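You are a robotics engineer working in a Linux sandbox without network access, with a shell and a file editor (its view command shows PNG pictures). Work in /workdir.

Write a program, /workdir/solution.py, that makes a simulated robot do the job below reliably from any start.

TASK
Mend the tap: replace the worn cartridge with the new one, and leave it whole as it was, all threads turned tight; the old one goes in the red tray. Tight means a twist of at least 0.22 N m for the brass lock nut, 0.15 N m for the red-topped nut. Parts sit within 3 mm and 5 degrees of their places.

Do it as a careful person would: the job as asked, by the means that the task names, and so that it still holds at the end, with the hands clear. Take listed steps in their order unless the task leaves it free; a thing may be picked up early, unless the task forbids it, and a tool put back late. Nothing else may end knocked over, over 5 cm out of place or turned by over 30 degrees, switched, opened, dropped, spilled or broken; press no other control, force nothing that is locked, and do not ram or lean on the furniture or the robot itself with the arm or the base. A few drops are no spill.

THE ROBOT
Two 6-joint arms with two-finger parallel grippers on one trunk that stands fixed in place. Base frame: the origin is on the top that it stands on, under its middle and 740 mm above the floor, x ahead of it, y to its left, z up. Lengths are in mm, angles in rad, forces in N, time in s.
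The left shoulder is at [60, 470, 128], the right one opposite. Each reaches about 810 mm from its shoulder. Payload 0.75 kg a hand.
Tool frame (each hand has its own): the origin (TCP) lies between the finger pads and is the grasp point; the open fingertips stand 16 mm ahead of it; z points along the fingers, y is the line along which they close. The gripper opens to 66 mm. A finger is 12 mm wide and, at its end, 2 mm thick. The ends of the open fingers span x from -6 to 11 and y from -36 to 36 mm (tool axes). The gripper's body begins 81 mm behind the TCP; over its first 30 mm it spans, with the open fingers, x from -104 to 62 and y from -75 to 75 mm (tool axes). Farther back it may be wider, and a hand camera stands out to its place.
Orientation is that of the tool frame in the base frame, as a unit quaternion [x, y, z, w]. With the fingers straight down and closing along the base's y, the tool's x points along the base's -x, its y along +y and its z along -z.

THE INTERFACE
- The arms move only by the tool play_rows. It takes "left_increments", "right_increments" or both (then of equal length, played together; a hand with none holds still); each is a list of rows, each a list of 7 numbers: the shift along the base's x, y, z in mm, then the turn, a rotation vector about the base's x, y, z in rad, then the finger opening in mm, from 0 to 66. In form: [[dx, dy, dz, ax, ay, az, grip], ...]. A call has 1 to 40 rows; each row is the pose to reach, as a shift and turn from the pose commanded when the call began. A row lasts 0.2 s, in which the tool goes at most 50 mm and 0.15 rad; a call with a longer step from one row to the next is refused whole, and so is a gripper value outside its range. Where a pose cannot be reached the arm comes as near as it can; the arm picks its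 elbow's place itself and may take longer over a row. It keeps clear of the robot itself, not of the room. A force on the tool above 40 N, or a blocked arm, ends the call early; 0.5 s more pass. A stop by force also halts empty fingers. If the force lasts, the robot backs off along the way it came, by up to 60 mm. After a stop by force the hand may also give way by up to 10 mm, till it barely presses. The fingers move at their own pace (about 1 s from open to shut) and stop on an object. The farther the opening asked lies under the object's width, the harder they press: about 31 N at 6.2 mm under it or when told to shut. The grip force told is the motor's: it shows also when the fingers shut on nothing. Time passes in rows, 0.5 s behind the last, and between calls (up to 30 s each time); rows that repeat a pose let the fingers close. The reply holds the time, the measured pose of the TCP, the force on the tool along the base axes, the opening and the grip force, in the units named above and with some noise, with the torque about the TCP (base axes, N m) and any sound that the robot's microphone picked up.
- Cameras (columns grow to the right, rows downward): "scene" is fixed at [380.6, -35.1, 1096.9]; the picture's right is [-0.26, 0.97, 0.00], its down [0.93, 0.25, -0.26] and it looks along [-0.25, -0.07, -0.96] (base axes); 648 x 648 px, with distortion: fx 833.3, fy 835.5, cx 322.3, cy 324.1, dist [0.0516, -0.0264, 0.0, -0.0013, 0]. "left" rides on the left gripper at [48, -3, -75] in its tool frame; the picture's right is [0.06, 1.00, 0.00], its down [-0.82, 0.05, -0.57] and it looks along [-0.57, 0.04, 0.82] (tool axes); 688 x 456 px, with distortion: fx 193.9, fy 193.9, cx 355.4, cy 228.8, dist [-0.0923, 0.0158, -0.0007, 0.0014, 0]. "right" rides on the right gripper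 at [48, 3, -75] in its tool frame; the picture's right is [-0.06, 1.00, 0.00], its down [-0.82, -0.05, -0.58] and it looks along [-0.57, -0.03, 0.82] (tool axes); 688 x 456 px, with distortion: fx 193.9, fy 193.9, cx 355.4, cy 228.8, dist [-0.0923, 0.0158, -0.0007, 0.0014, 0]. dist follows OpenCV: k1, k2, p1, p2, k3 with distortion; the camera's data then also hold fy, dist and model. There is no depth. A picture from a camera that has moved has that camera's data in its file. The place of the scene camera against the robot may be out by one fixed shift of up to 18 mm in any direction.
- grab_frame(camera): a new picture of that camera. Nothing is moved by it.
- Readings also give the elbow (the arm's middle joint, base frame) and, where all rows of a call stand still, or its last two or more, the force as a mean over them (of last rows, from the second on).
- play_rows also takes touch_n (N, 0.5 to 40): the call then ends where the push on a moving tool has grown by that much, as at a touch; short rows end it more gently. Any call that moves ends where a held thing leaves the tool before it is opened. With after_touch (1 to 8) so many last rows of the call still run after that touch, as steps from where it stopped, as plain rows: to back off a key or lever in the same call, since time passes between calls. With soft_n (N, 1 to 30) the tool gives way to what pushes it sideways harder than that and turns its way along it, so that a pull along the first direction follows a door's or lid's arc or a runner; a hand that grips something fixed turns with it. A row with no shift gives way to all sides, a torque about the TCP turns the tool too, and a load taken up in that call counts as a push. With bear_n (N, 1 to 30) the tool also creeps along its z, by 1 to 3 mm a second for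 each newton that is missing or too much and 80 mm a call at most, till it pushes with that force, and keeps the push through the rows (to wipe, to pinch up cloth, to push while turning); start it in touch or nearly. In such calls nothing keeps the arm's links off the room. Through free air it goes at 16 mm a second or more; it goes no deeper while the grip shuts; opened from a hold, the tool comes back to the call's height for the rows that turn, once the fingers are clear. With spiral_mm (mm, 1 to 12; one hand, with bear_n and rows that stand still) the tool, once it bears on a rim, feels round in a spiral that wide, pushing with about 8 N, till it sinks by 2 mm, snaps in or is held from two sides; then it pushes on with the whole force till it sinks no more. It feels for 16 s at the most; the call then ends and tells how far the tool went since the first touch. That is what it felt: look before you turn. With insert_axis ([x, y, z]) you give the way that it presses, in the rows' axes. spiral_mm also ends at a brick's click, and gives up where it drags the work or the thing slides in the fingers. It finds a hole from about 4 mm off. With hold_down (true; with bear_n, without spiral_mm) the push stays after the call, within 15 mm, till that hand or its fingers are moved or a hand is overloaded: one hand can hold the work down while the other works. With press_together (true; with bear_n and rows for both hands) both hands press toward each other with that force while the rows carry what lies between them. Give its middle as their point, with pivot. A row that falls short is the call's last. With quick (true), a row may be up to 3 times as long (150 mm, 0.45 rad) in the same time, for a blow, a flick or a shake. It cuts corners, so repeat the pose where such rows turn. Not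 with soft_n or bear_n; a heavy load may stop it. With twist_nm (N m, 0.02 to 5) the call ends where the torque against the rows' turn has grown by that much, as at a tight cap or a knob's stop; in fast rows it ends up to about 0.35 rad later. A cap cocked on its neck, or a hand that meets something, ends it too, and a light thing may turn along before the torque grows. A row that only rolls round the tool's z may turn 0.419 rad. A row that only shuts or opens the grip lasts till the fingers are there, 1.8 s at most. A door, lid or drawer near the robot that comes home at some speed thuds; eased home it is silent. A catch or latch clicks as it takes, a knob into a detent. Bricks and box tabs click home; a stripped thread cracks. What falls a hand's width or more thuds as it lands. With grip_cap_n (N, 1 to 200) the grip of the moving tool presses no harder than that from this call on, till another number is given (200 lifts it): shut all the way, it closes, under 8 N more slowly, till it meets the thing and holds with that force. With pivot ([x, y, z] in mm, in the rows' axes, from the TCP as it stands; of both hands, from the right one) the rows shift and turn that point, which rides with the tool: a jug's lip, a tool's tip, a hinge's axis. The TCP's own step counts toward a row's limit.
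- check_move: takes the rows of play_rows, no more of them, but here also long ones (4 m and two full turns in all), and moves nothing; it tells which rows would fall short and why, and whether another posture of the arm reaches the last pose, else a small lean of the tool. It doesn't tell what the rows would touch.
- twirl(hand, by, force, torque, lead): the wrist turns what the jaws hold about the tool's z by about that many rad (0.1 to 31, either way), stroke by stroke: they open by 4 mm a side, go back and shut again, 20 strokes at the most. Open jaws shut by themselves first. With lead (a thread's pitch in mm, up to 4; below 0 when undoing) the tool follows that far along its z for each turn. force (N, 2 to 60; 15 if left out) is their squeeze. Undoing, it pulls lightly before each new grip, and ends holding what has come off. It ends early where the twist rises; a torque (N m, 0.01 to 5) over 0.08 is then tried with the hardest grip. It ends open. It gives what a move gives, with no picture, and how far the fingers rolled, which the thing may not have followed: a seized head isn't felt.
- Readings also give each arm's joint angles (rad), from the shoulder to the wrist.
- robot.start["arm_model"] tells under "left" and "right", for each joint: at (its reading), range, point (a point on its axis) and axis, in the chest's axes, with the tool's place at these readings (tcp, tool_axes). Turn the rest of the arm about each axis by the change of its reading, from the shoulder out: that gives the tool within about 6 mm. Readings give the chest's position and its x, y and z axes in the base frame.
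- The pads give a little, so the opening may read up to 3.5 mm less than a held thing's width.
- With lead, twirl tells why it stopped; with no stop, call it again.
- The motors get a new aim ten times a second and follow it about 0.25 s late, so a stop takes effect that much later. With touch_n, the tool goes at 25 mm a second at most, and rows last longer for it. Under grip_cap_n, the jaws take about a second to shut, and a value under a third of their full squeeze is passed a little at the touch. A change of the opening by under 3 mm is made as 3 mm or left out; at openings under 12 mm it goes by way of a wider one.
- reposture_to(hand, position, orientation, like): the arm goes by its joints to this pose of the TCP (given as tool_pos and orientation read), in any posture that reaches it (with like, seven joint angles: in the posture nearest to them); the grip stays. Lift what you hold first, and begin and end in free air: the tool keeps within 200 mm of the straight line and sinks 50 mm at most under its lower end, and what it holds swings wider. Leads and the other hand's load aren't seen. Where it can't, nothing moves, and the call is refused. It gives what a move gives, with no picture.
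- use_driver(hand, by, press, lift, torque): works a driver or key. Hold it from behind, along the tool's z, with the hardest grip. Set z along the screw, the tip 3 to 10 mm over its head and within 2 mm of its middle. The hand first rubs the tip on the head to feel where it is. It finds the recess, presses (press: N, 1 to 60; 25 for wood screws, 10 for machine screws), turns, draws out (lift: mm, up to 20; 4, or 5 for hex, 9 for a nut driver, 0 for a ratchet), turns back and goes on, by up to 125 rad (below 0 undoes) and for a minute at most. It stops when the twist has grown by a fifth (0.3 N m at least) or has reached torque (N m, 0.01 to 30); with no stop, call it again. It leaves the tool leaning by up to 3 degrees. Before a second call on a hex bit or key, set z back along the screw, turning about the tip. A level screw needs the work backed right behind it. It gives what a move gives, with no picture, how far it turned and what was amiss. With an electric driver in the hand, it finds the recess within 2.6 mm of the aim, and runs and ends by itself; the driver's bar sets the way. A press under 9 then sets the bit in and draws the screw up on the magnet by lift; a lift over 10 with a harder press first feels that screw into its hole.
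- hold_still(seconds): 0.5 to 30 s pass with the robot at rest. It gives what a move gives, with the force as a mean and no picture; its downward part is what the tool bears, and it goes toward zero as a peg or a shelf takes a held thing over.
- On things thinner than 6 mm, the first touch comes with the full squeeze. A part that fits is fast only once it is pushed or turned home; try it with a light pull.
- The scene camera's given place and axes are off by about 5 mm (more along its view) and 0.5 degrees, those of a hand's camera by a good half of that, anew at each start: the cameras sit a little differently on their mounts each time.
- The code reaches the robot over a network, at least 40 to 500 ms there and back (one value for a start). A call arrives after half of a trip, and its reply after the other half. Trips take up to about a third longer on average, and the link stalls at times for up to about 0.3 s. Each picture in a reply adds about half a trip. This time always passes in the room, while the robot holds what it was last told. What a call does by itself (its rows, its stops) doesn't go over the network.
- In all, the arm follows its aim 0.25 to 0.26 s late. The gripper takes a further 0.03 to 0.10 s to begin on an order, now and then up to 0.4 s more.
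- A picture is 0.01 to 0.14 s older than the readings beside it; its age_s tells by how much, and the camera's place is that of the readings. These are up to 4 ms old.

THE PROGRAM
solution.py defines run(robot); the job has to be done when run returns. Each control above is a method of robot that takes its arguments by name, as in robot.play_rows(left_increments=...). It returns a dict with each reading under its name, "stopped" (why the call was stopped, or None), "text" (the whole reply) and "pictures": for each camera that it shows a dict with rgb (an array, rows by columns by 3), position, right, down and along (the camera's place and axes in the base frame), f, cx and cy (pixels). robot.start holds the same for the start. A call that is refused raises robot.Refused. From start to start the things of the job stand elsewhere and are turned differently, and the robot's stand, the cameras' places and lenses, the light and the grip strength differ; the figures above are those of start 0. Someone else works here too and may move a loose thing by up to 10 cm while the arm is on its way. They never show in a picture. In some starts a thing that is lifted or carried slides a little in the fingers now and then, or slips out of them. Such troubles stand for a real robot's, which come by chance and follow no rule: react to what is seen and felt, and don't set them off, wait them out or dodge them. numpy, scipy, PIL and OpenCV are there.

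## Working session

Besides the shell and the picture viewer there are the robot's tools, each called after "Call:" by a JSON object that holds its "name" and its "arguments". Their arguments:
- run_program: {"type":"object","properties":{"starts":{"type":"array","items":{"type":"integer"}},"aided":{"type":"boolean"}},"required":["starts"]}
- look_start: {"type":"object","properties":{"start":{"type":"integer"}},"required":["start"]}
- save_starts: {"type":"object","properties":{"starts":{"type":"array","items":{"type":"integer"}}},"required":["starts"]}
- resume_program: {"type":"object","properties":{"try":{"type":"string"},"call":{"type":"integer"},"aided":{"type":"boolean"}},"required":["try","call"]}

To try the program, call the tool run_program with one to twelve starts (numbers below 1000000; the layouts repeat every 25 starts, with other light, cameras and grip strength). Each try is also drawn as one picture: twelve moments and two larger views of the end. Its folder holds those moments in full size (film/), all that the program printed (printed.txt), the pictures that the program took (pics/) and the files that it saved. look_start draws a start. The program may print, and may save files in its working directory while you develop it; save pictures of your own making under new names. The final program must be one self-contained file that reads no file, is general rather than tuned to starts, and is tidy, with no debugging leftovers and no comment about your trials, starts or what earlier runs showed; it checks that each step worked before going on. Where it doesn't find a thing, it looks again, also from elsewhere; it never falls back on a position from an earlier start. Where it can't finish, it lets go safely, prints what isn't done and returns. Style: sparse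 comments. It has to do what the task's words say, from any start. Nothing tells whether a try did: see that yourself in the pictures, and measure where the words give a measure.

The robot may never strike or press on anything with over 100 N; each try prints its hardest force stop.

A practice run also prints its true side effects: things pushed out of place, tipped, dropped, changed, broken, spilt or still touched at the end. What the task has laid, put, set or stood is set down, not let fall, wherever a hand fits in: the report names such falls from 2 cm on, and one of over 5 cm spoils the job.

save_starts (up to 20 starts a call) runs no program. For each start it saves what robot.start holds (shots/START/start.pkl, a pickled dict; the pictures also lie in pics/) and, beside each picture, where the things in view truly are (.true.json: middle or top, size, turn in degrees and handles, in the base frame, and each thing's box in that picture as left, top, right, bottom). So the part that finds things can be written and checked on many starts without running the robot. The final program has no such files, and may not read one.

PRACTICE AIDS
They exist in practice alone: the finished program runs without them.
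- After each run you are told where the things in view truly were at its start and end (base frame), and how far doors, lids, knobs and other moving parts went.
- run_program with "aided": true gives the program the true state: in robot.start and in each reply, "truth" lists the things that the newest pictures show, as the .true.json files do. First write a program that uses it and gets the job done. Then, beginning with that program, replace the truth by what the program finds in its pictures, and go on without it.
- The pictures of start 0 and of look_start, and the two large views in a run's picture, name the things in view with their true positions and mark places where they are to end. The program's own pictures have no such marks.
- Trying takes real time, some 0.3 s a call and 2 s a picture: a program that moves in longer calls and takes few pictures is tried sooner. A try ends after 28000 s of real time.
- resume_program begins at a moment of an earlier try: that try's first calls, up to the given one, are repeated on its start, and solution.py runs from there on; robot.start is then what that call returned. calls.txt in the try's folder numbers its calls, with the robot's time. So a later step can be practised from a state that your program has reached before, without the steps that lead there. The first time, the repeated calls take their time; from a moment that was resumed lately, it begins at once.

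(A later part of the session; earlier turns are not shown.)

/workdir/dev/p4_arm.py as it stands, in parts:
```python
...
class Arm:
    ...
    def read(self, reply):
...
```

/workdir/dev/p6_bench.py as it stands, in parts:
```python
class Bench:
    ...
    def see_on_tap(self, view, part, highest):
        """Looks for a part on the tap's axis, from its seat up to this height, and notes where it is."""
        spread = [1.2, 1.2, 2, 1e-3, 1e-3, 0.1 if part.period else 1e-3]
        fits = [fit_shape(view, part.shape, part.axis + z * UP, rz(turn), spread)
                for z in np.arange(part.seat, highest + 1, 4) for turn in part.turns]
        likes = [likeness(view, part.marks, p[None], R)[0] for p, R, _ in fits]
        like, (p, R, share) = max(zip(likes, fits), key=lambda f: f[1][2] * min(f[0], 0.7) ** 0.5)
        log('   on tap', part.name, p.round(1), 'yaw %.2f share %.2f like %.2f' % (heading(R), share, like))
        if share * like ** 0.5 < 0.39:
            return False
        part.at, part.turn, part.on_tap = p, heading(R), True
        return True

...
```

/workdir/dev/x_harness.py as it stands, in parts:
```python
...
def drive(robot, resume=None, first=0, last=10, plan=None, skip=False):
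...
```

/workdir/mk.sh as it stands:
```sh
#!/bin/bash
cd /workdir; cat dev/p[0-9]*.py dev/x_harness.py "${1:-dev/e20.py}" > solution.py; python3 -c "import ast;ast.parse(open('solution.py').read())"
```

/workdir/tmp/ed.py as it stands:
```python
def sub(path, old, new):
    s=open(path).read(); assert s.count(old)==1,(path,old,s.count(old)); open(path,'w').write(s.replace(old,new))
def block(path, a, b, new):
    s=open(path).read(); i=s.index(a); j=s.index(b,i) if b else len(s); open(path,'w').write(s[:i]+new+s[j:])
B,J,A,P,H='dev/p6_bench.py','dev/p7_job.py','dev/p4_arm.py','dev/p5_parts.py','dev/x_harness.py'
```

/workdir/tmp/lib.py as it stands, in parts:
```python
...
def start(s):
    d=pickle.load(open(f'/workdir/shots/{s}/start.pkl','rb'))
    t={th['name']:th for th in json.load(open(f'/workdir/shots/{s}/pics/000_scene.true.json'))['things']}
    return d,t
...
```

```bash
cd /workdir; grep -H "   tight" runs/030_*/log.txt | sed 's/runs.030_//;s/.log.txt//' ; grep -H "on tap cross" runs/030_start13/log.txt runs/030_start20/log.txt; grep -H "on tap" runs/030_*/log.txt | awk '{print $(NF-2), $NF, $0}' | sort -n | cut -c1-130 | head -12
```

```text
start1:   tight lock nut turned 19.24 idle 0.14 [-0.01  0.   -0.02 -0.04  0.04  0.07  0.28  0.42  0.52]
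start1:   tight red-topped nut turned 19.53 idle 0.15 [ 0.01 -0.01 -0.02  0.02  0.03  0.04  0.12  0.22  0.26]
start13:   tight lock nut turned 19.40 idle 0.17 [ 0.02  0.03 -0.01  0.03  0.05  0.21  0.31  0.48  0.5 ]
start17:   tight lock nut turned 19.46 idle 0.15 [-0.01  0.01  0.    0.03  0.05  0.19  0.31  0.39  0.41]
start17:   tight red-topped nut turned 19.60 idle 0.13 [0.   0.   0.01 0.02 0.07 0.12 0.25 0.2  0.25]
start18:   tight lock nut turned 19.48 idle 0.17 [ 0.   -0.05  0.05  0.15  0.31  0.23  0.06  0.41  0.44]
start18:   tight red-topped nut turned 19.31 idle 0.15 [0.04 0.03 0.05 0.01 0.01 0.05 0.07 0.25 0.26]
start19:   tight lock nut turned 19.40 idle 0.16 [0.03 0.05 0.11 0.18 0.22 0.27 0.33 0.47 0.52]
start19:   tight red-topped nut turned 19.53 idle 0.15 [ 0.05 -0.02  0.04 -0.03  0.02  0.09  0.18  0.29  0.23]
start2:   tight lock nut turned 19.32 idle 0.14 [-0.02 -0.01  0.01  0.    0.02  0.12  0.29  0.39  0.48]
start2:   tight red-topped nut turned 19.55 idle 0.15 [ 0.06 -0.02  0.01  0.05  0.06  0.16  0.22  0.2   0.22]
start21:   tight lock nut turned 19.34 idle 0.15 [ 0.01 -0.02  0.06  0.1   0.21  0.31  0.09  0.41  0.46]
start21:   tight red-topped nut turned 19.52 idle 0.14 [ 0.   -0.01  0.01  0.12  0.21  0.16  0.07  0.31  0.3 ]
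start24:   tight lock nut turned 19.18 idle 0.13 [ 0.02  0.    0.01 -0.03  0.04  0.13  0.34  0.46  0.6 ]
start24:   tight red-topped nut turned 19.48 idle 0.14 [-0.02  0.    0.02  0.03  0.04  0.11  0.15  0.25  0.29]
start3:   tight lock nut turned 19.50 idle 0.15 [-0.07  0.01 -0.01 -0.05  0.03  0.2   0.33  0.42  0.47]
start3:   tight red-topped nut turned 19.25 idle 0.13 [-0.02  0.03  0.04  0.    0.04  0.14  0.15  0.25  0.25]
start5:   tight lock nut turned 19.38 idle 0.17 [ 0.06  0.02  0.05  0.04 -0.01  0.07  0.14  0.37  0.38]
start5:   tight red-topped nut turned 19.44 idle 0.17 [-0.02  0.01 -0.05 -0.01  0.04  0.13  0.15  0.25  0.29]
start8:   tight lock nut turned 19.13 idle 0.16 [ 0.02  0.04  0.01 -0.01  0.04  0.12  0.33  0.43  0.52]
start8:   tight red-topped nut turned 19.89 idle 0.15 [0.02 0.09 0.16 0.2  0.2  0.25 0.21 0.05 0.24]
runs/030_start13/log.txt:   on tap cross handle [ -0.4   0.1 123.7] yaw -0.00 share 0.74 like 1.01
runs/030_start13/log.txt:   on tap cross handle [  0.2  -0.1 123.6] yaw -0.00 share 0.67 like 1.01
runs/030_start13/log.txt:   on tap cross handle [  0.2   0.5 123.6] yaw -0.01 share 0.59 like 1.01
runs/030_start13/log.txt:   on tap cross handle [  0.7   0.2 122.9] yaw -0.01 share 0.63 like 0.88
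runs/030_start13/log.txt:   on tap cross handle [  1.3  -0.  127.5] yaw -0.15 share 0.23 like 0.47
runs/030_start13/log.txt:   on tap cross handle [ -0.3  -1.4 122.1] yaw 0.01 share 0.37 like 1.01
runs/030_start13/log.txt:   on tap cross handle [ -0.7  -0.5 122. ] yaw -0.02 share 0.47 like 0.88
runs/030_start20/log.txt:   on tap cross handle [ -0.4   0.1 123.9] yaw -0.01 share 0.69 like 1.01
runs/030_start20/log.txt:   on tap cross handle [  0.5  -0.3 123.4] yaw -0.01 share 0.62 like 1.01
runs/030_start20/log.txt:   on tap cross handle [  0.1   0.6 122.8] yaw -0.01 share 0.62 like 1.01
0.21 0.69 runs/030_start3/log.txt:   on tap cross handle [  0.1  -0.8 127.4] yaw 0.41 share 0.21 like 0.69
0.23 0.47 runs/030_start13/log.txt:   on tap cross handle [  1.3  -0.  127.5] yaw -0.15 share 0.23 like 0.47
0.37 1.01 runs/030_start13/log.txt:   on tap cross handle [ -0.3  -1.4 122.1] yaw 0.01 share 0.37 like 1.01
0.42 0.01 runs/030_start5/log.txt:   on tap red-topped nut [ -1.6   0.7 151.2] yaw 0.00 share 0.42 like 0.01
0.47 0.88 runs/030_start13/log.txt:   on tap cross handle [ -0.7  -0.5 122. ] yaw -0.02 share 0.47 like 0.88
0.48 1.01 runs/030_start17/log.txt:   on tap worn cartridge [-0.7 -0.8 76.4] yaw 0.00 share 0.48 like 1.01
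0.48 1.01 runs/030_start18/log.txt:   on tap worn cartridge [ 0.3 -0.1 75.9] yaw 0.00 share 0.48 like 1.01
0.48 1.01 runs/030_start19/log.txt:   on tap worn cartridge [ 0.3 -0.1 76.1] yaw 0.00 share 0.48 like 1.01
0.51 1.01 runs/030_start13/log.txt:   on tap worn cartridge [-0.  -0.1 75.8] yaw 0.00 share 0.51 like 1.01
0.51 1.01 runs/030_start8/log.txt:   on tap worn cartridge [ 0.1 -0.2 76.2] yaw -0.00 share 0.51 like 1.01
0.52 1.01 runs/030_start1/log.txt:   on tap worn cartridge [-0.5 -0.1 75.8] yaw -0.00 share 0.52 like 1.01
0.52 1.01 runs/030_start5/log.txt:   on tap worn cartridge [-0.5 -0.5 76.8] yaw 0.00 share 0.52 like 1.01
```

```bash
cd /workdir && awk '/==== 9/,0' runs/030_start5/log.txt | grep -v "^     fit" | cut -c1-175 | tail -52
```

```text
#495 t=765 r bear<screw_on<fit            p=[  0.3  -0.4 173.7] tilt=[ 0.3 -0.2] yaw=1.70 open=23.8 gf=32 F=[-0.2 -0.9  8.8] Mz=-0.01 dev=[-1 14 12  3  1 -2]  
#496 t=768 r roll<screw_on<fit            p=[  0.3   0.9 173.1] tilt=[0.1 0.1] yaw=-1.50 open=23.8 gf=32 F=[ 0.7  8.1 11.3] Mz=0.19 dev=[ 1 13 12 -2  7 12]  
#497 t=769 r slack<release<regrip         p=[  0.2   1.  173.1] tilt=[0.1 0.3] yaw=-1.50 open=23.8 gf=32 F=[-0.4  4.7  2.6] Mz=-0.03 dev=[ 0 -1 -3 -1  3  0]  
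#498 t=770 r fingers<release<regrip       p=[  0.1   1.1 173.1] tilt=[0.  0.2] yaw=-1.50 open=37.6 gf=0 F=[-0.1  2.7  0. ] Mz=-0.04 dev=[ 0 -2 -1 -2  1 -1]  
#499 t=772 r roll<regrip<screw_on         p=[  0.6  -0.1 173.3] tilt=[0.1 0.1] yaw=1.70 open=37.6 gf=0 F=[-0.5 -0.4 -0.8] Mz=-0.15 dev=[-1  0 -3  0  0 -7]  
#500 t=774 r fingers<grip<regrip          p=[  0.5  -0.6 173.4] tilt=[ 0.1 -0.1] yaw=1.70 open=23.2 gf=32 F=[-0.6 -3.1 -0.3] Mz=-0.07 dev=[-1 -1 -1  0 -5 -3]  
#501 t=775 r bear<screw_on<fit            p=[  0.6  -0.6 173.4] tilt=[ 0.1 -0.1] yaw=1.70 open=23.2 gf=32 F=[-0.2  0.1  8.4] Mz=0.01 dev=[ 0 14 13  0  0  0]  
#502 t=778 r roll<screw_on<fit            p=[  0.1   1.  172.6] tilt=[0.2 0.5] yaw=-1.50 open=23.2 gf=32 F=[0.5 1.2 8.5] Mz=0.19 dev=[-1 16  7 -1 14  7]  
#503 t=780 r slack<release<regrip         p=[ -0.    1.  172.6] tilt=[0.2 0.5] yaw=-1.50 open=23.2 gf=32 F=[0.2 2.9 1.3] Mz=-0.03 dev=[ 0 -2 -1  0  0  0]  
#504 t=781 r fingers<release<regrip       p=[  0.8   2.  172.6] tilt=[0.3 0.9] yaw=-1.50 open=37.3 gf=0 F=[0.6 4.7 1.7] Mz=0.05 dev=[ 1 -2 -2  2  7  2]  
#505 t=783 r roll<regrip<screw_on         p=[  0.2   0.5 172.3] tilt=[0.3 0.6] yaw=1.69 open=37.3 gf=0 F=[-0.3 -2.5 -0.9] Mz=-0.13 dev=[ 0  1 -4  0  1 -9]  
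#506 t=785 r settle<regrip<screw_on       p=[ -0.9  -0.6 174. ] tilt=[-0.2 -0. ] yaw=1.70 open=37.3 gf=0 F=[-2.5 -8.2 -3.4] Mz=-0.10 dev=[ -6   6 -10   0   2  -3]  
#507 t=786 r fingers<grip<regrip          p=[  0.4  -0.4 173.8] tilt=[-0.3 -0.2] yaw=1.70 open=23.2 gf=32 F=[-2.2 -8.4 -0.7] Mz=-0.11 dev=[-1  3 -6 -2 -2 -1]  
#508 t=787 r bear<screw_on<fit            p=[  0.5  -0.4 173.8] tilt=[-0.3 -0.2] yaw=1.70 open=23.2 gf=31 F=[-0.2 -1.1  8.8] Mz=-0.02 dev=[ 0 14 13  0  0  0]  
#509 t=791 r roll<screw_on<fit            p=[  0.5   0.9 173.2] tilt=[-0.3  0. ] yaw=-1.50 open=23.2 gf=32 F=[0.6 4.7 9.5] Mz=0.14 dev=[ 0 12 12 -1  6  4]  
#510 t=792 r slack<release<regrip         p=[  0.4   0.9 173.2] tilt=[-0.3  0. ] yaw=-1.50 open=23.2 gf=32 F=[-1.6 -0.5 -2.5] Mz=-0.05 dev=[ 0 -2 -1  0  0  0]  
#511 t=793 r fingers<release<regrip       p=[  0.2   1.  173.3] tilt=[-0.4  0.1] yaw=-1.50 open=37.3 gf=0 F=[-0.7 -1.  -1.7] Mz=-0.06 dev=[ 0 -2 -1 -2  1  0]  
#512 t=796 r roll<regrip<screw_on         p=[  0.4   0.4 173.5] tilt=[-0.4  0. ] yaw=1.70 open=37.3 gf=0 F=[-0.1 -4.  -2.1] Mz=-0.15 dev=[ 2  0 -3 -1 -1 -6]  
#513 t=797 r fingers<grip<regrip          p=[  0.2   0.3 173.7] tilt=[-0.2 -0.1] yaw=1.70 open=23.2 gf=32 F=[-0.7 -2.6 -0.2] Mz=-0.14 dev=[ 0 -1 -2  2 -4 -7]  
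#514 t=798 r bear<screw_on<fit            p=[  0.3   0.3 173.7] tilt=[-0.2 -0.1] yaw=1.70 open=23.2 gf=32 F=[0.9 2.9 9.9] Mz=0.02 dev=[ 0 14 13  0  0  0]  
#515 t=802 r roll<screw_on<fit            p=[  0.3   0.1 172.8] tilt=[-0.2  0.4] yaw=-1.50 open=23.2 gf=32 F=[ 1.3  5.3 10.9] Mz=0.19 dev=[ 0 19  2  0 13  5]  
#516 t=803 r slack<release<regrip         p=[  0.2   0.1 172.7] tilt=[-0.   0.5] yaw=-1.51 open=23.2 gf=32 F=[2.  7.8 3.4] Mz=0.12 dev=[-1  0 -4  2  4 -3]  
#517 t=804 r fingers<release<regrip       p=[  0.3   0.8 172.9] tilt=[-0.   0.9] yaw=-1.51 open=37.3 gf=0 F=[1.5 7.4 2.5] Mz=-0.02 dev=[-1  1 -5  1 10 -4]  
#518 t=807 r roll<regrip<screw_on         p=[ -0.5  -1.5 173.2] tilt=[-0.3  0.2] yaw=1.69 open=37.3 gf=0 F=[-1.  -2.9 -1.6] Mz=-0.13 dev=[-2  1 -4 -1 -2 -9]  
#519 t=809 r settle<regrip<screw_on       p=[ -2.    0.8 175. ] tilt=[ 0.1 -0.1] yaw=1.71 open=37.3 gf=0 F=[-0.7 -8.7 -3.2] Mz=0.02 dev=[ 2  5 -6  0 -1 -1]  
#520 t=810 r settle<regrip<screw_on       p=[  0.3   0.3 174.6] tilt=[ 0.  -0.2] yaw=1.70 open=37.3 gf=0 F=[1.2 9.5 1.9] Mz=0.14 dev=[ -3 -13  10   2  -4   7]  
#521 t=811 r fingers<grip<regrip          p=[  0.4   0.3 174.7] tilt=[-0. -0.] yaw=1.70 open=23.4 gf=32 F=[1.  9.2 0.7] Mz=0.09 dev=[ -3 -11   8   1  -1   7]  
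#522 t=813 r bear<screw_on<fit            p=[  0.4   0.3 174.7] tilt=[-0. -0.] yaw=1.70 open=23.4 gf=32 F=[ 0.1  4.8 11.4] Mz=-0.03 dev=[ 0 14 13  0  0  0]  
#523 t=816 r roll<screw_on<fit            p=[  0.4   0.4 173.8] tilt=[0.  0.1] yaw=-1.50 open=23.2 gf=32 F=[0.6 1.6 7.5] Mz=0.17 dev=[ 0 14  9  0  4  9]  
#524 t=817 r slack<release<regrip         p=[  0.3   0.4 173.8] tilt=[0.  0.1] yaw=-1.50 open=23.2 gf=32 F=[0.2 3.5 1. ] Mz=-0.01 dev=[ 0 -2 -1  0  0  0]  
#525 t=818 r fingers<release<regrip       p=[  1.2   0.4 173.9] tilt=[0.2 0.1] yaw=-1.50 open=37.3 gf=0 F=[0.7 3.  0.4] Mz=0.00 dev=[ 1 -2 -1  3  0  0]  
#526 t=821 r roll<regrip<screw_on         p=[  0.2   0.7 173.7] tilt=[-0.1  0.2] yaw=1.70 open=37.3 gf=0 F=[0.1 3.3 0.1] Mz=-0.12 dev=[-1 -3  0 -2  2 -6]  
#527 t=822 r fingers<grip<regrip          p=[  0.2  -0.3 173.6] tilt=[ 0. -0.] yaw=1.70 open=23.2 gf=32 F=[-1.  -2.8 -0.3] Mz=-0.16 dev=[-2 -3 -2  1 -1 -6]  
#528 t=824 r bear<screw_on<fit            p=[  0.2  -0.4 173.5] tilt=[-0.   0.1] yaw=1.70 open=23.2 gf=32 F=[ 0.   4.1 13.4] Mz=-0.10 dev=[ 0 16 10 -1  3  1]  
#529 t=826 r roll<screw_on<fit            p=[ -0.1  -0.4 173.3] tilt=[-0.   0.1] yaw=1.30 open=23.2 gf=32 F=[-1.3 -3.2  8.7] Mz=0.14 dev=[ 0 15  9 -1  3 10]  
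#530 t=826 r screw_on<fit<carry_out       p=[ -0.2  -0.3 173.3] tilt=[-0.   0.1] yaw=1.10 open=23.2 gf=32 F=[-0.8  0.8 10.6] Mz=0.15 dev=[-1 15 10 -1  2 13]  
#531 t=828 r screw_on<fit<carry_out       p=[ -0.3  -0.2 173.2] tilt=[-0.1  0.1] yaw=0.91 open=23.2 gf=32 F=[0.  0.5 9.6] Mz=0.18 dev=[ 0 15 10 -2  3 16]  
#532 t=829 r screw_on<fit<carry_out       p=[ -0.3  -0.1 173.3] tilt=[-0.1  0.2] yaw=0.70 open=23.2 gf=33 F=[ 0.3  4.3 12.5] Mz=0.12 dev=[ 0 15 10 -3  4 14]  
#533 t=830 r screw_on<fit<carry_out       p=[ -0.4  -0.  173.2] tilt=[-0.1  0.1] yaw=0.50 open=23.2 gf=32 F=[0.5 1.9 9.1] Mz=0.16 dev=[-1 14 11 -1  3  6]  
#534 t=831 r screw_on<fit<carry_out       p=[ -0.4   0.1 173.1] tilt=[-0.1  0.1] yaw=0.30 open=23.2 gf=32 F=[ 1.3  5.  11.3] Mz=0.20 dev=[-1 14 11 -2  4 13]  
#535 t=832 r screw_on<fit<carry_out       p=[ -0.4   0.2 172.8] tilt=[-0.   0.3] yaw=0.10 open=23.2 gf=32 F=[ 0.6  5.4 11.9] Mz=0.30 dev=[-1 15  8 -2  8 11]  
#536 t=833 r screw_on<fit<carry_out       p=[ -0.4   0.5 172.3] tilt=[-0.1  0.1] yaw=-0.06 open=23.2 gf=32 F=[-0.7 -0.6  7.4] Mz=0.32 dev=[-1 13 10 -1  7 22]  
#537 t=834 r screw_on<fit<carry_out       p=[ -0.9   0.7 172.1] tilt=[-0.1  0.1] yaw=-0.21 open=23.4 gf=32 F=[0.2 0.5 8.2] Mz=0.42 dev=[-3 12 10 -1  7 21]  
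#538 t=835 r screw_on<fit<carry_out       p=[ -1.3   0.6 172.3] tilt=[-0.2  0.1] yaw=-0.25 open=23.6 gf=32 F=[0.6 1.6 7.4] Mz=0.46 dev=[-2 12 10 -4  6 24]  
#539 t=836 r slack<release<screw_on       p=[ -1.3   0.6 172.3] tilt=[-0.2  0.1] yaw=-0.25 open=23.6 gf=32 F=[-0.1  4.8  1.7] Mz=-0.07 dev=[ 0 -2 -1  0  0  0]  
#540 t=837 r fingers<release<screw_on     p=[ -1.2   1.1 172.3] tilt=[-0.3  0.4] yaw=-0.25 open=39.4 gf=0 F=[-0.2  5.   1.7] Mz=-0.12 dev=[ 1 -1 -2 -2  4  2]  
   tight red-topped nut turned 19.44 idle 0.17 [-0.02  0.01 -0.05 -0.01  0.04  0.13  0.15  0.25  0.29]
#541 t=838 r move<fit<carry_out           p=[ -1.    1.4 190.5] tilt=[-0.3  0.6] yaw=-0.25 open=39.4 gf=0 F=[ 0.6  0.2 -4.4] Mz=0.09 dev=[  2 -11 -12  -1   6   5]  
#542 LOOK fit red-topped nut fit<carry_out<drive [('new cartr', [115.0, -99.0, 120.0], 69.0, 0), ('cross han', [115.0, -100.0, 138.0], 90.0, 0), ('gold dome', [115.0, -100.0, 
   on tap red-topped nut [ -0.4  -0.2 152.7] yaw -0.00 share 0.77 like 1.01
#543 t=840 r move<travel<park             p=[ -0.9   2.3 261.9] tilt=[-0.1  0.2] yaw=-0.25 open=39.4 gf=0 F=[-0.2 -9.  -5. ] Mz=0.11 dev=[ 7  6 -7 -2  2  7]  
#544 t=845 r move<travel<park             p=[ 179.3 -339.1  261.1] tilt=[ 0.2 -0.2] yaw=-0.01 open=39.4 gf=0 F=[-5.8  0.3 -4.6] Mz=-0.07 dev=[-5  5 -8  1  0 -6]  
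```

```bash
cd /workdir && awk '/==== 9/,0' runs/030_start5/log.txt | cut -c1-185 | head -50; awk '/==== 8/,0' runs/030_start13/log.txt | grep -v "fit <\|see_on_tap" | cut -c1-185 | tail -32
```

```text
==== 9 fit red-topped nut
#454 t=702 r move<travel<pick             p=[  2.8   1.8 206.6] tilt=[0.  0.2] yaw=0.80 open=49.1 gf=0 F=[-1.8 -8.  -4. ] Mz=-0.04 dev=[-3  6 -8  1  3  0]  
#455 t=707 r move<travel<pick             p=[-131.7  -30.4  205.1] tilt=[-0.2  0.3] yaw=-0.90 open=39.2 gf=0 F=[-0.6  9.3  2.3] Mz=0.14 dev=[  5 -10   3  -1   4   9]  
#456 t=708 r move<travel<pick             p=[-129.3  -31.7  119.6] tilt=[-0.2 -0. ] yaw=-0.91 open=39.2 gf=0 F=[-0.5  0.7  3.1] Mz=0.06 dev=[-1  7  1 -3  3  6]  
#457 LOOK fit red-topped nut pick<fetch<fit [('new cartr', [115.0, -99.0, 120.0], 69.0, 0), ('cross han', [115.0, -99.0, 138.0], 90.0, 0), ('gold dome', [115.0, -100.0, 99.0], 90.0, 0),
     fit see<pick<fetch from [-130.6  -29.6    2.3] to [-130.5  -30.4    2.2] [ 0. -0.  0.] 0.74
#458 t=710 r move<pick<fetch              p=[-131.2  -30.4   40.2] tilt=[-0.1 -0.3] yaw=-0.91 open=39.2 gf=0 F=[0.9 1.2 3.4] Mz=0.09 dev=[ 5  5  9 -2 -4  3]  
#459 t=712 r lower<pick<fetch             p=[-129.9  -29.5   23.7] tilt=[ 0.2 -0.3] yaw=-0.90 open=39.2 gf=0 F=[-0.6  0.3  3.5] Mz=-0.16 dev=[-5  1 15  2 -9 -5]  
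#460 t=713 r fingers<grip<pick            p=[-129.1  -30.8   21.8] tilt=[ 0.1 -0.3] yaw=-0.90 open=0.0 gf=24 F=[-1.4  2.5  1.9] Mz=-0.09 dev=[-2  1  6  0  0 -2]  
#461 t=714 r slack<release<recover        p=[-128.9  -30.8   21.7] tilt=[ 0.1 -0.3] yaw=-0.90 open=0.0 gf=24 F=[ 1.7 -3.4 -0.4] Mz=-0.05 dev=[ 1 -2 -1  0  0  1]  
#462 t=716 r fingers<release<recover      p=[-128.8  -30.7   21.8] tilt=[ 0.2 -0.3] yaw=-0.90 open=39.1 gf=0 F=[ 0.3 -2.8 -0.8] Mz=-0.05 dev=[ 0 -3  0  2 -2  0]  
#463 t=720 r move<rise<recover            p=[-129.4  -31.2  195.9] tilt=[ 0.4 -0.3] yaw=-0.90 open=39.1 gf=0 F=[-0.4  0.2 -5. ] Mz=-0.06 dev=[ -3 -11  -8   2   0  -5]  
#464 t=723 r move<travel<look_from        p=[  2.3   2.1 195.4] tilt=[0.1 0.3] yaw=-0.00 open=66.1 gf=0 F=[-1.5 -3.9 -1.6] Mz=-0.13 dev=[-3  3 -4  2  4 -5]  
#465 LOOK fit red-topped nut look_from<recover<carry_out [('new cartr', [115.0, -99.0, 120.0], 69.0, 0), ('cross han', [115.0, -99.0, 138.0], 90.0, 0), ('gold dome', [115.0, -100.0, 99.
     fit see_on_tap<recover<carry_out from [ -0.3  -0.1 152. ] to [ -1.6   0.7 151.2] [-0. -0.  0.] 0.42
     fit see_on_tap<recover<carry_out from [ -0.3  -0.1 156. ] to [ -0.2   0.3 156.8] [-0.  0.  0.] 0.25
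     fit see_on_tap<recover<carry_out from [ -0.3  -0.1 160. ] to [  0.5   0.  160.6] [0. 0. 0.] 0.19
   on tap red-topped nut [ -1.6   0.7 151.2] yaw 0.00 share 0.42 like 0.01
#466 t=724 r move<travel<look_from        p=[  2.7   1.9 199.7] tilt=[0.1 0.2] yaw=-0.00 open=66.1 gf=0 F=[-2.2 -6.7 -4. ] Mz=-0.12 dev=[ -5   6 -11   2   4  -6]  
#467 t=727 r move<travel<look_from        p=[-130.6  -32.1  198. ] tilt=[-0.  -0.2] yaw=-0.00 open=66.1 gf=0 F=[-0.5  5.5 -0.5] Mz=0.14 dev=[  3 -12   1   0   1   5]  
#468 LOOK fit red-topped nut look_from<recover<carry_out [('new cartr', [115.0, -99.0, 120.0], 69.0, 0), ('cross han', [115.0, -99.0, 138.0], 90.0, 0), ('gold dome', [115.0, -100.0, 99.
     fit see<recover<carry_out from [-180.7  -45.5    0. ] to [-180.7  -47.    -0. ] [-0.  0.  0.] 1.00
#469 t=728 r move<travel<pick             p=[-182.4  -46.9  198.3] tilt=[ 0.2 -0. ] yaw=-0.00 open=39.1 gf=0 F=[ 2.8 -6.5 -3. ] Mz=0.00 dev=[ 1  5 -6  1 -3  1]  
#470 t=730 r move<travel<pick             p=[-180.4  -46.3  123.2] tilt=[-0.1 -0. ] yaw=-0.00 open=39.1 gf=0 F=[-1.   0.8  3.4] Mz=-0.04 dev=[-3  6  9 -1 -3 -3]  
#471 LOOK fit red-topped nut pick<fetch<fit [('new cartr', [115.0, -99.0, 120.0], 69.0, 0), ('cross han', [115.0, -99.0, 138.0], 90.0, 0), ('gold dome', [115.0, -100.0, 99.0], 90.0, 0),
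     fit see<pick<fetch from [-180.7  -47.    -0. ] to [-179.9  -47.    -0.1] [ 0.  0. -0.] 0.77
#472 t=732 r move<pick<fetch              p=[-182.6  -45.4   39.5] tilt=[-0.1 -0. ] yaw=0.00 open=39.1 gf=0 F=[0.3 1.1 3.6] Mz=0.12 dev=[ 2  3 11 -1 -1  6]  
#473 t=734 r settle<move<pick             p=[-179.6  -47.3   39.5] tilt=[ 0.1 -0.2] yaw=-0.00 open=39.1 gf=0 F=[-3.2  8.1 -2.9] Mz=0.05 dev=[ -3 -14   7   0   0   3]  
#474 t=735 r lower<pick<fetch             p=[-177.8  -48.7   20.2] tilt=[ 0.2 -0.1] yaw=-0.01 open=39.1 gf=0 F=[-1.2  1.4  2.5] Mz=-0.05 dev=[ 0  7  0  4  2 -8]  
#475 t=736 r fingers<grip<pick            p=[-178.3  -49.    20. ] tilt=[-0.1 -0.2] yaw=-0.01 open=23.8 gf=32 F=[-0.6 -0.4  4.2] Mz=-0.13 dev=[ 1  7  0 -2  2 -4]  
#476 t=739 r move<travel<put_on           p=[-178.9  -52.7  209.9] tilt=[0.  0.1] yaw=-0.01 open=23.8 gf=32 F=[ 0.8  0.7 -4.7] Mz=0.14 dev=[  2  -5 -13   0   0   3]  
#477 t=742 r move<travel<put_on           p=[  2.1   2.2 208.3] tilt=[ 0.  -0.2] yaw=-0.01 open=23.8 gf=32 F=[-2.2 -8.7 -4.5] Mz=-0.11 dev=[-2  1 -2  0 -2 -5]  
#478 LOOK fit red-topped nut put_on<fit<carry_out [('new cartr', [115.0, -99.0, 120.0], 69.0, 0), ('cross han', [115.0, -99.0, 138.0], 90.0, 0), ('gold dome', [115.0, -100.0, 99.0], 90.
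     fit see_in_hand<put_on<fit from [  0.    0.  -20.1] to [ -2.1  -0.1 -18.2] [  0.   -0.  -51.4] 0.73
#479 t=744 r settle<put_on<fit            p=[  3.2   0.4 206.5] tilt=[-0.1 -0.2] yaw=-0.01 open=23.8 gf=32 F=[ 1.2 10.8  2.5] Mz=-0.13 dev=[ -3 -15   7   0  -1  -6]  
#480 t=745 r lower<put_on<fit             p=[  2.3   0.4 202.6] tilt=[ 0.  -0.1] yaw=-0.00 open=23.8 gf=32 F=[2.3 5.  1.2] Mz=0.11 dev=[  7 -13  10  -1  -5   6]  
#481 t=746 r lower<put_on<fit             p=[  2.5   0.5 198.5] tilt=[0. 0.] yaw=-0.00 open=23.8 gf=32 F=[3.  8.2 3.6] Mz=0.13 dev=[  7 -12  10  -1  -3   7]  
#482 t=747 r lower<put_on<fit             p=[  2.1  -0.3 193.3] tilt=[0. 0.] yaw=-0.00 open=23.8 gf=32 F=[2.  7.9 2.7] Mz=0.12 dev=[  7 -10   6  -1   0   6]  
#483 t=748 r lower<put_on<fit             p=[  1.8   0.2 186.7] tilt=[ 0.  -0.1] yaw=-0.00 open=23.8 gf=32 F=[1.  1.4 2.7] Mz=0.06 dev=[ 5  5  3 -1  3  7]  
#484 t=749 r lower<put_on<fit             p=[  2.3   0.4 184.8] tilt=[0.2 0. ] yaw=-0.00 open=23.8 gf=32 F=[1.6 7.6 1.7] Mz=0.15 dev=[  5 -12  10   3  -2   6]  
#485 t=750 r lower<put_on<fit             p=[  2.2   0.4 179.3] tilt=[-0.1  0.3] yaw=-0.00 open=23.8 gf=32 F=[-0.8  0.   3.5] Mz=-0.10 dev=[-3  7  4 -2  6 -3]  
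#486 t=751 r lower<put_on<fit             p=[  2.1   0.4 174.9] tilt=[-0.1  0.4] yaw=-0.00 open=23.8 gf=32 F=[-0.3  0.7  4.4] Mz=0.02 dev=[ 8  8  3 -4  7  9]  
#487 t=752 r lower<put_on<fit             p=[  2.1   0.2 173.8] tilt=[0.1 0.5] yaw=-0.00 open=23.8 gf=31 F=[ 0.6 -0.8 10. ] Mz=0.08 dev=[ 6 13 10 -1 -1  9]  
#488 t=753 r bear<screw_on<fit            p=[  2.1   0.2 173.7] tilt=[0.2 0.5] yaw=-0.00 open=23.8 gf=32 F=[ 0.7  1.3 13.1] Mz=0.00 dev=[-1 16 14  2  1 -1]  
#489 t=756 r roll<screw_on<fit            p=[  0.3  -1.5 173.4] tilt=[-0.1  0. ] yaw=-1.50 open=23.8 gf=32 F=[-0.2  2.2 12.4] Mz=0.17 dev=[-3 17 12 -3 -7 11]  
#490 t=757 r slack<release<regrip         p=[  0.3  -1.5 173.4] tilt=[-0.2  0.1] yaw=-1.50 open=23.8 gf=32 F=[0.2 7.  2.4] Mz=-0.11 dev=[ 1 -2 -2 -2  1 -2]  
#491 t=758 r fingers<release<regrip       p=[  0.4  -1.  173.2] tilt=[-0.3  0.4] yaw=-1.50 open=37.8 gf=0 F=[0.4 8.  2. ] Mz=-0.09 dev=[ 2 -1 -3 -4  6  0]  
#492 t=761 r roll<regrip<screw_on         p=[  2.3  -0.6 173.3] tilt=[0.  0.5] yaw=1.70 open=37.8 gf=0 F=[1.8 6.1 1.6] Mz=-0.14 dev=[ 4 -3  1  1  4 -5]  
#493 t=762 r settle<regrip<screw_on       p=[  0.3  -0.4 173.9] tilt=[0.1 0.1] yaw=1.70 open=37.8 gf=0 F=[-0.3 -8.6 -3.2] Mz=0.14 dev=[  6   7 -11   0   4   8]  
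#494 t=763 r fingers<grip<regrip          p=[  0.2  -0.4 173.7] tilt=[ 0.2 -0.2] yaw=1.70 open=23.8 gf=32 F=[-0.5 -9.  -0.9] Mz=0.12 dev=[ 5  4 -7  1 -2  2]  
     fit see_in_hand<put_on<fit from [ -5.    0.  -32.4] to [ -5.9  -0.1 -32.6] [ -0.    0.  -43.2] 0.24
     fit see_in_hand<put_on<fit from [  0.    0.  -27.4] to [ -1.2   0.2 -31.4] [ -0.    0.  -46.2] 0.40
     fit see_in_hand<put_on<fit from [  5.    0.  -27.4] to [  2.9  -0.4 -26. ] [  0.  -0. -46.] 0.17
     fit see_in_hand<put_on<fit from [ -5.    0.  -27.4] to [ -1.3   0.2 -31.4] [ -0.    0.  -44.5] 0.46
     fit see_in_hand<put_on<fit from [  0.    0.  -37.4] to [ -0.8   0.1 -32.3] [ -0.    0.  -44.7] 0.50
     fit see_in_hand<put_on<fit from [  5.    0.  -37.4] to [  6.2  -0.3 -39.7] [  0.    0.  -44.5] 0.36
     fit see_in_hand<put_on<fit from [ -5.    0.  -37.4] to [ -4.2   0.6 -38.9] [ -0.    0.  -42.7] 0.23
#419 t=644 l lower<put_on<fit             p=[  0.9   0.7 207. ] tilt=[-0.1  0.4] yaw=0.78 open=33.1 gf=33 F=[  1.6 -11.8   2.3] Mz=-0.12 dev=[  5 -15   2  -2   0   8]  
#420 t=644 l lower<put_on<fit             p=[  1.7   0.3 205.4] tilt=[-0.1  0.1] yaw=0.78 open=33.1 gf=33 F=[  0.5 -11.4   2.5] Mz=-0.02 dev=[ -4 -12   6  -2   0   9]  
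#421 t=646 l lower<put_on<fit             p=[  1.6   0.9 201.5] tilt=[0.  0.4] yaw=0.78 open=33.1 gf=34 F=[ 1.4 -9.   1.8] Mz=0.00 dev=[  5 -14   8   0  -6   3]  
#422 t=647 l lower<put_on<fit             p=[  1.7   0.6 196.6] tilt=[0.  0.1] yaw=0.77 open=33.1 gf=33 F=[  1.6 -12.    2.2] Mz=0.09 dev=[  6 -12   2   2   2  -2]  
#423 t=648 l lower<put_on<fit             p=[  1.    0.7 194.3] tilt=[0.  0.1] yaw=0.78 open=33.1 gf=33 F=[ 1.4 -6.9  2.4] Mz=-0.12 dev=[  4 -11  11   2  -8   7]  
#424 t=649 l lower<put_on<fit             p=[  0.9   0.9 188.8] tilt=[-0.1  0.2] yaw=0.78 open=33.1 gf=33 F=[-0.2  0.3  2.8] Mz=-0.05 dev=[-6  7  6 -1 -3  5]  
#425 t=650 l lower<put_on<fit             p=[  1.2   1.3 178.5] tilt=[-0.1  0.4] yaw=0.78 open=33.1 gf=32 F=[-0.7 -1.6  3.9] Mz=0.03 dev=[-5  5  8 -2 -8 -9]  
#426 t=651 l lower<put_on<fit             p=[  1.3   1.3 168.6] tilt=[0.  0.5] yaw=0.78 open=33.1 gf=33 F=[-0.3 -2.1  3.5] Mz=0.07 dev=[-6  5  9  0 -9 -9]  
#427 t=652 l lower<put_on<fit             p=[  1.2   0.7 156.6] tilt=[-0.1  0.3] yaw=0.78 open=33.1 gf=33 F=[-0.5 -2.8  3.6] Mz=0.06 dev=[-6  3  3  1  0 -9]  
#428 t=653 l lower<put_on<fit             p=[  1.1   1.  153.1] tilt=[-0.   0.3] yaw=0.78 open=33.1 gf=33 F=[-0.3 -2.7  2.5] Mz=0.08 dev=[-6  2  8  1 -7 -9]  
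#429 t=654 l lower<put_on<fit             p=[  1.1   0.8 151.4] tilt=[-0.1  0.1] yaw=0.78 open=33.1 gf=33 F=[ 0.  -2.1  8. ] Mz=0.08 dev=[-6  9  8  0 -6 -9]  
#430 t=655 l slack<release<fit            p=[  1.1   0.8 151.4] tilt=[-0.1  0.1] yaw=0.78 open=33.1 gf=33 F=[ 0.3 -2.7 -0.1] Mz=-0.01 dev=[ 0 -2 -1  0  0  0]  
#431 t=656 l fingers<release<fit          p=[  1.1   0.7 151.4] tilt=[-0.1  0.1] yaw=0.78 open=49.3 gf=0 F=[ 0.6 -2.4  0.2] Mz=-0.03 dev=[ 0 -3 -1  0  0  0]  
#432 t=658 l move<fit<carry_out           p=[  1.1   0.9 192.5] tilt=[-0.1  0.1] yaw=0.78 open=49.3 gf=0 F=[-0.1 -0.8 -4.6] Mz=0.02 dev=[  0 -12  -8   0   1   0]  
#433 LOOK fit cross handle fit<carry_out<drive [('new cartr', [115.0, 49.0, 120.0], 158.0, 0), ('cross han', [115.0, 49.0, 138.0], -180.0, 180), ('gold dome', [115.0, 50.0, 99.0], 90.0,
   on tap cross handle [ -0.3  -1.4 122.1] yaw 0.01 share 0.37 like 1.01
#434 t=660 l slack<release<recover        p=[  1.1   0.8 192.7] tilt=[-0.1  0.1] yaw=0.78 open=49.3 gf=0 F=[ 0.4 -2.5  0.8] Mz=0.01 dev=[ 0 -3  0  0 -1  0]  
#435 t=660 l fingers<release<recover      p=[  1.1   0.8 192.7] tilt=[-0.1  0.1] yaw=0.78 open=49.3 gf=0 F=[ 0.5 -3.   1.2] Mz=-0.04 dev=[ 0 -3  0  0 -1  0]  
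#436 t=662 l move<rise<recover            p=[  1.3   1.1 195. ] tilt=[-0.1  0.2] yaw=0.78 open=49.3 gf=0 F=[-0.4  4.6 -3.9] Mz=-0.02 dev=[ 1 -3 -8 -1 -1  1]  
#437 t=665 l move<travel<look_from        p=[ -0.6  -1.3 195.8] tilt=[ 0.2 -0.3] yaw=-0.00 open=66.1 gf=0 F=[-0.2  4.2 -1.5] Mz=0.17 dev=[ 2  5 -5  1  0 -9]  
#438 LOOK fit cross handle look_from<recover<carry_out [('new cartr', [115.0, 49.0, 120.0], 158.0, 0), ('cross han', [115.0, 49.0, 138.0], -180.0, 180), ('gold dome', [115.0, 50.0, 99.0
   on tap cross handle [ -0.7  -0.5 122. ] yaw -0.02 share 0.47 like 0.88
#439 t=666 l move<travel<take_off         p=[ -1.2   0.2 195.4] tilt=[0.1 0.1] yaw=-0.00 open=49.0 gf=0 F=[ 0.2 -9.   1.9] Mz=0.02 dev=[ -7 -10   5   2   2  -3]  
#440 t=668 l move<travel<take_off         p=[ -0.5   0.6 174. ] tilt=[-0.1  0.3] yaw=0.00 open=49.0 gf=0 F=[-0.  -1.9  3.4] Mz=-0.12 dev=[-4  6  7  0 -4  5]  
#441 LOOK fit cross handle take_off<fetch<fit [('new cartr', [115.0, 49.0, 120.0], 158.0, 0), ('cross han', [115.0, 49.0, 138.0], -180.0, 180), ('gold dome', [115.0, 50.0, 99.0], 90.0, 
```

```bash
cd /workdir && cat > tmp/ed1.py <<'E'
exec(open('/workdir/tmp/ed.py').read())
sub(B,"for z in np.arange(part.seat, highest + 1, 4) for","for z in np.arange(part.seat, max(highest, part.seat) + 1, 4) for")
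E
python3 tmp/ed1.py; cat > dev/e21.py <<'E'


def run(robot):
    rng = np.random.default_rng(int(abs(robot.start['right_tool_pos'][0] * 10 + robot.start['left_tool_pos'][1] * 1000)))
    drive(robot, last=6, plan={k: int(rng.integers(8, 36)) for k in range(6)}, skip=True)
E
./mk.sh dev/e21.py; grep -n "slip\|left the tool" runs/030_start3/log.txt runs/030_start13/log.txt | cut -c1-250; grep -B6 -A1 "left the tool" runs/030_start13/log.txt | grep -v "^     fit" | cut -c1-140;  grep -B6 -A1 "left the tool" runs/030_start3/log.txt | grep -v "^     fit"| cut -c1-140
```

```text
runs/030_start3/log.txt:183:#121 t=237 r move<travel<set_down         p=[ 103.4 -120.    44.4] tilt=[0.2 0.3] yaw=-0.09 open=0.0 gf=22 F=[0.3 0.4 6.9] Mz=0.01 dev=[ 1 16 11  1  1  1] stopped in row 8 (right hand): the held thing left the tool; the co
runs/030_start13/log.txt:187:#126 t=207 l move<travel<set_down         p=[-70.  171.3  79.1] tilt=[-0.1  0.8] yaw=0.00 open=0.0 gf=23 F=[ 0.1  2.4 -1.2] Mz=0.06 dev=[ 0  0 -4  0  2 -3] stopped in row 5 (left hand): the held thing left the tool; the c
#125 t=205 l move<travel<set_down         p=[-70.2 170.6 172.7] tilt=[-0.   0.6] yaw=-0.00 open=33.1 gf=33 F=[ 1.1  5.4 -3.2] Mz=-0.10 dev=[
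#126 t=207 l move<travel<set_down         p=[-70.  171.3  79.1] tilt=[-0.1  0.8] yaw=0.00 open=0.0 gf=23 F=[ 0.1  2.4 -1.2] Mz=0.06 dev=[ 0 
#127 t=208 l slack<release<recover        p=[-70.  171.3  79.2] tilt=[-0.1  0.8] yaw=0.00 open=0.0 gf=23 F=[ 0.1 -2.2 -0.5] Mz=0.03 dev=[ 0 
#120 t=234 r move<travel<set_down         p=[ 100.1 -120.5  170.9] tilt=[-0.2 -0.3] yaw=-0.09 open=33.1 gf=33 F=[5.3 9.  1.1] Mz=0.07 dev=[ 
#121 t=237 r move<travel<set_down         p=[ 103.4 -120.    44.4] tilt=[0.2 0.3] yaw=-0.09 open=0.0 gf=22 F=[0.3 0.4 6.9] Mz=0.01 dev=[ 1 1
#122 t=238 r slack<release<recover        p=[ 104.5 -118.2   46.4] tilt=[0.7 0.8] yaw=-0.09 open=0.0 gf=22 F=[ 0.3 -0.1 -4.6] Mz=0.05 dev=[-
```

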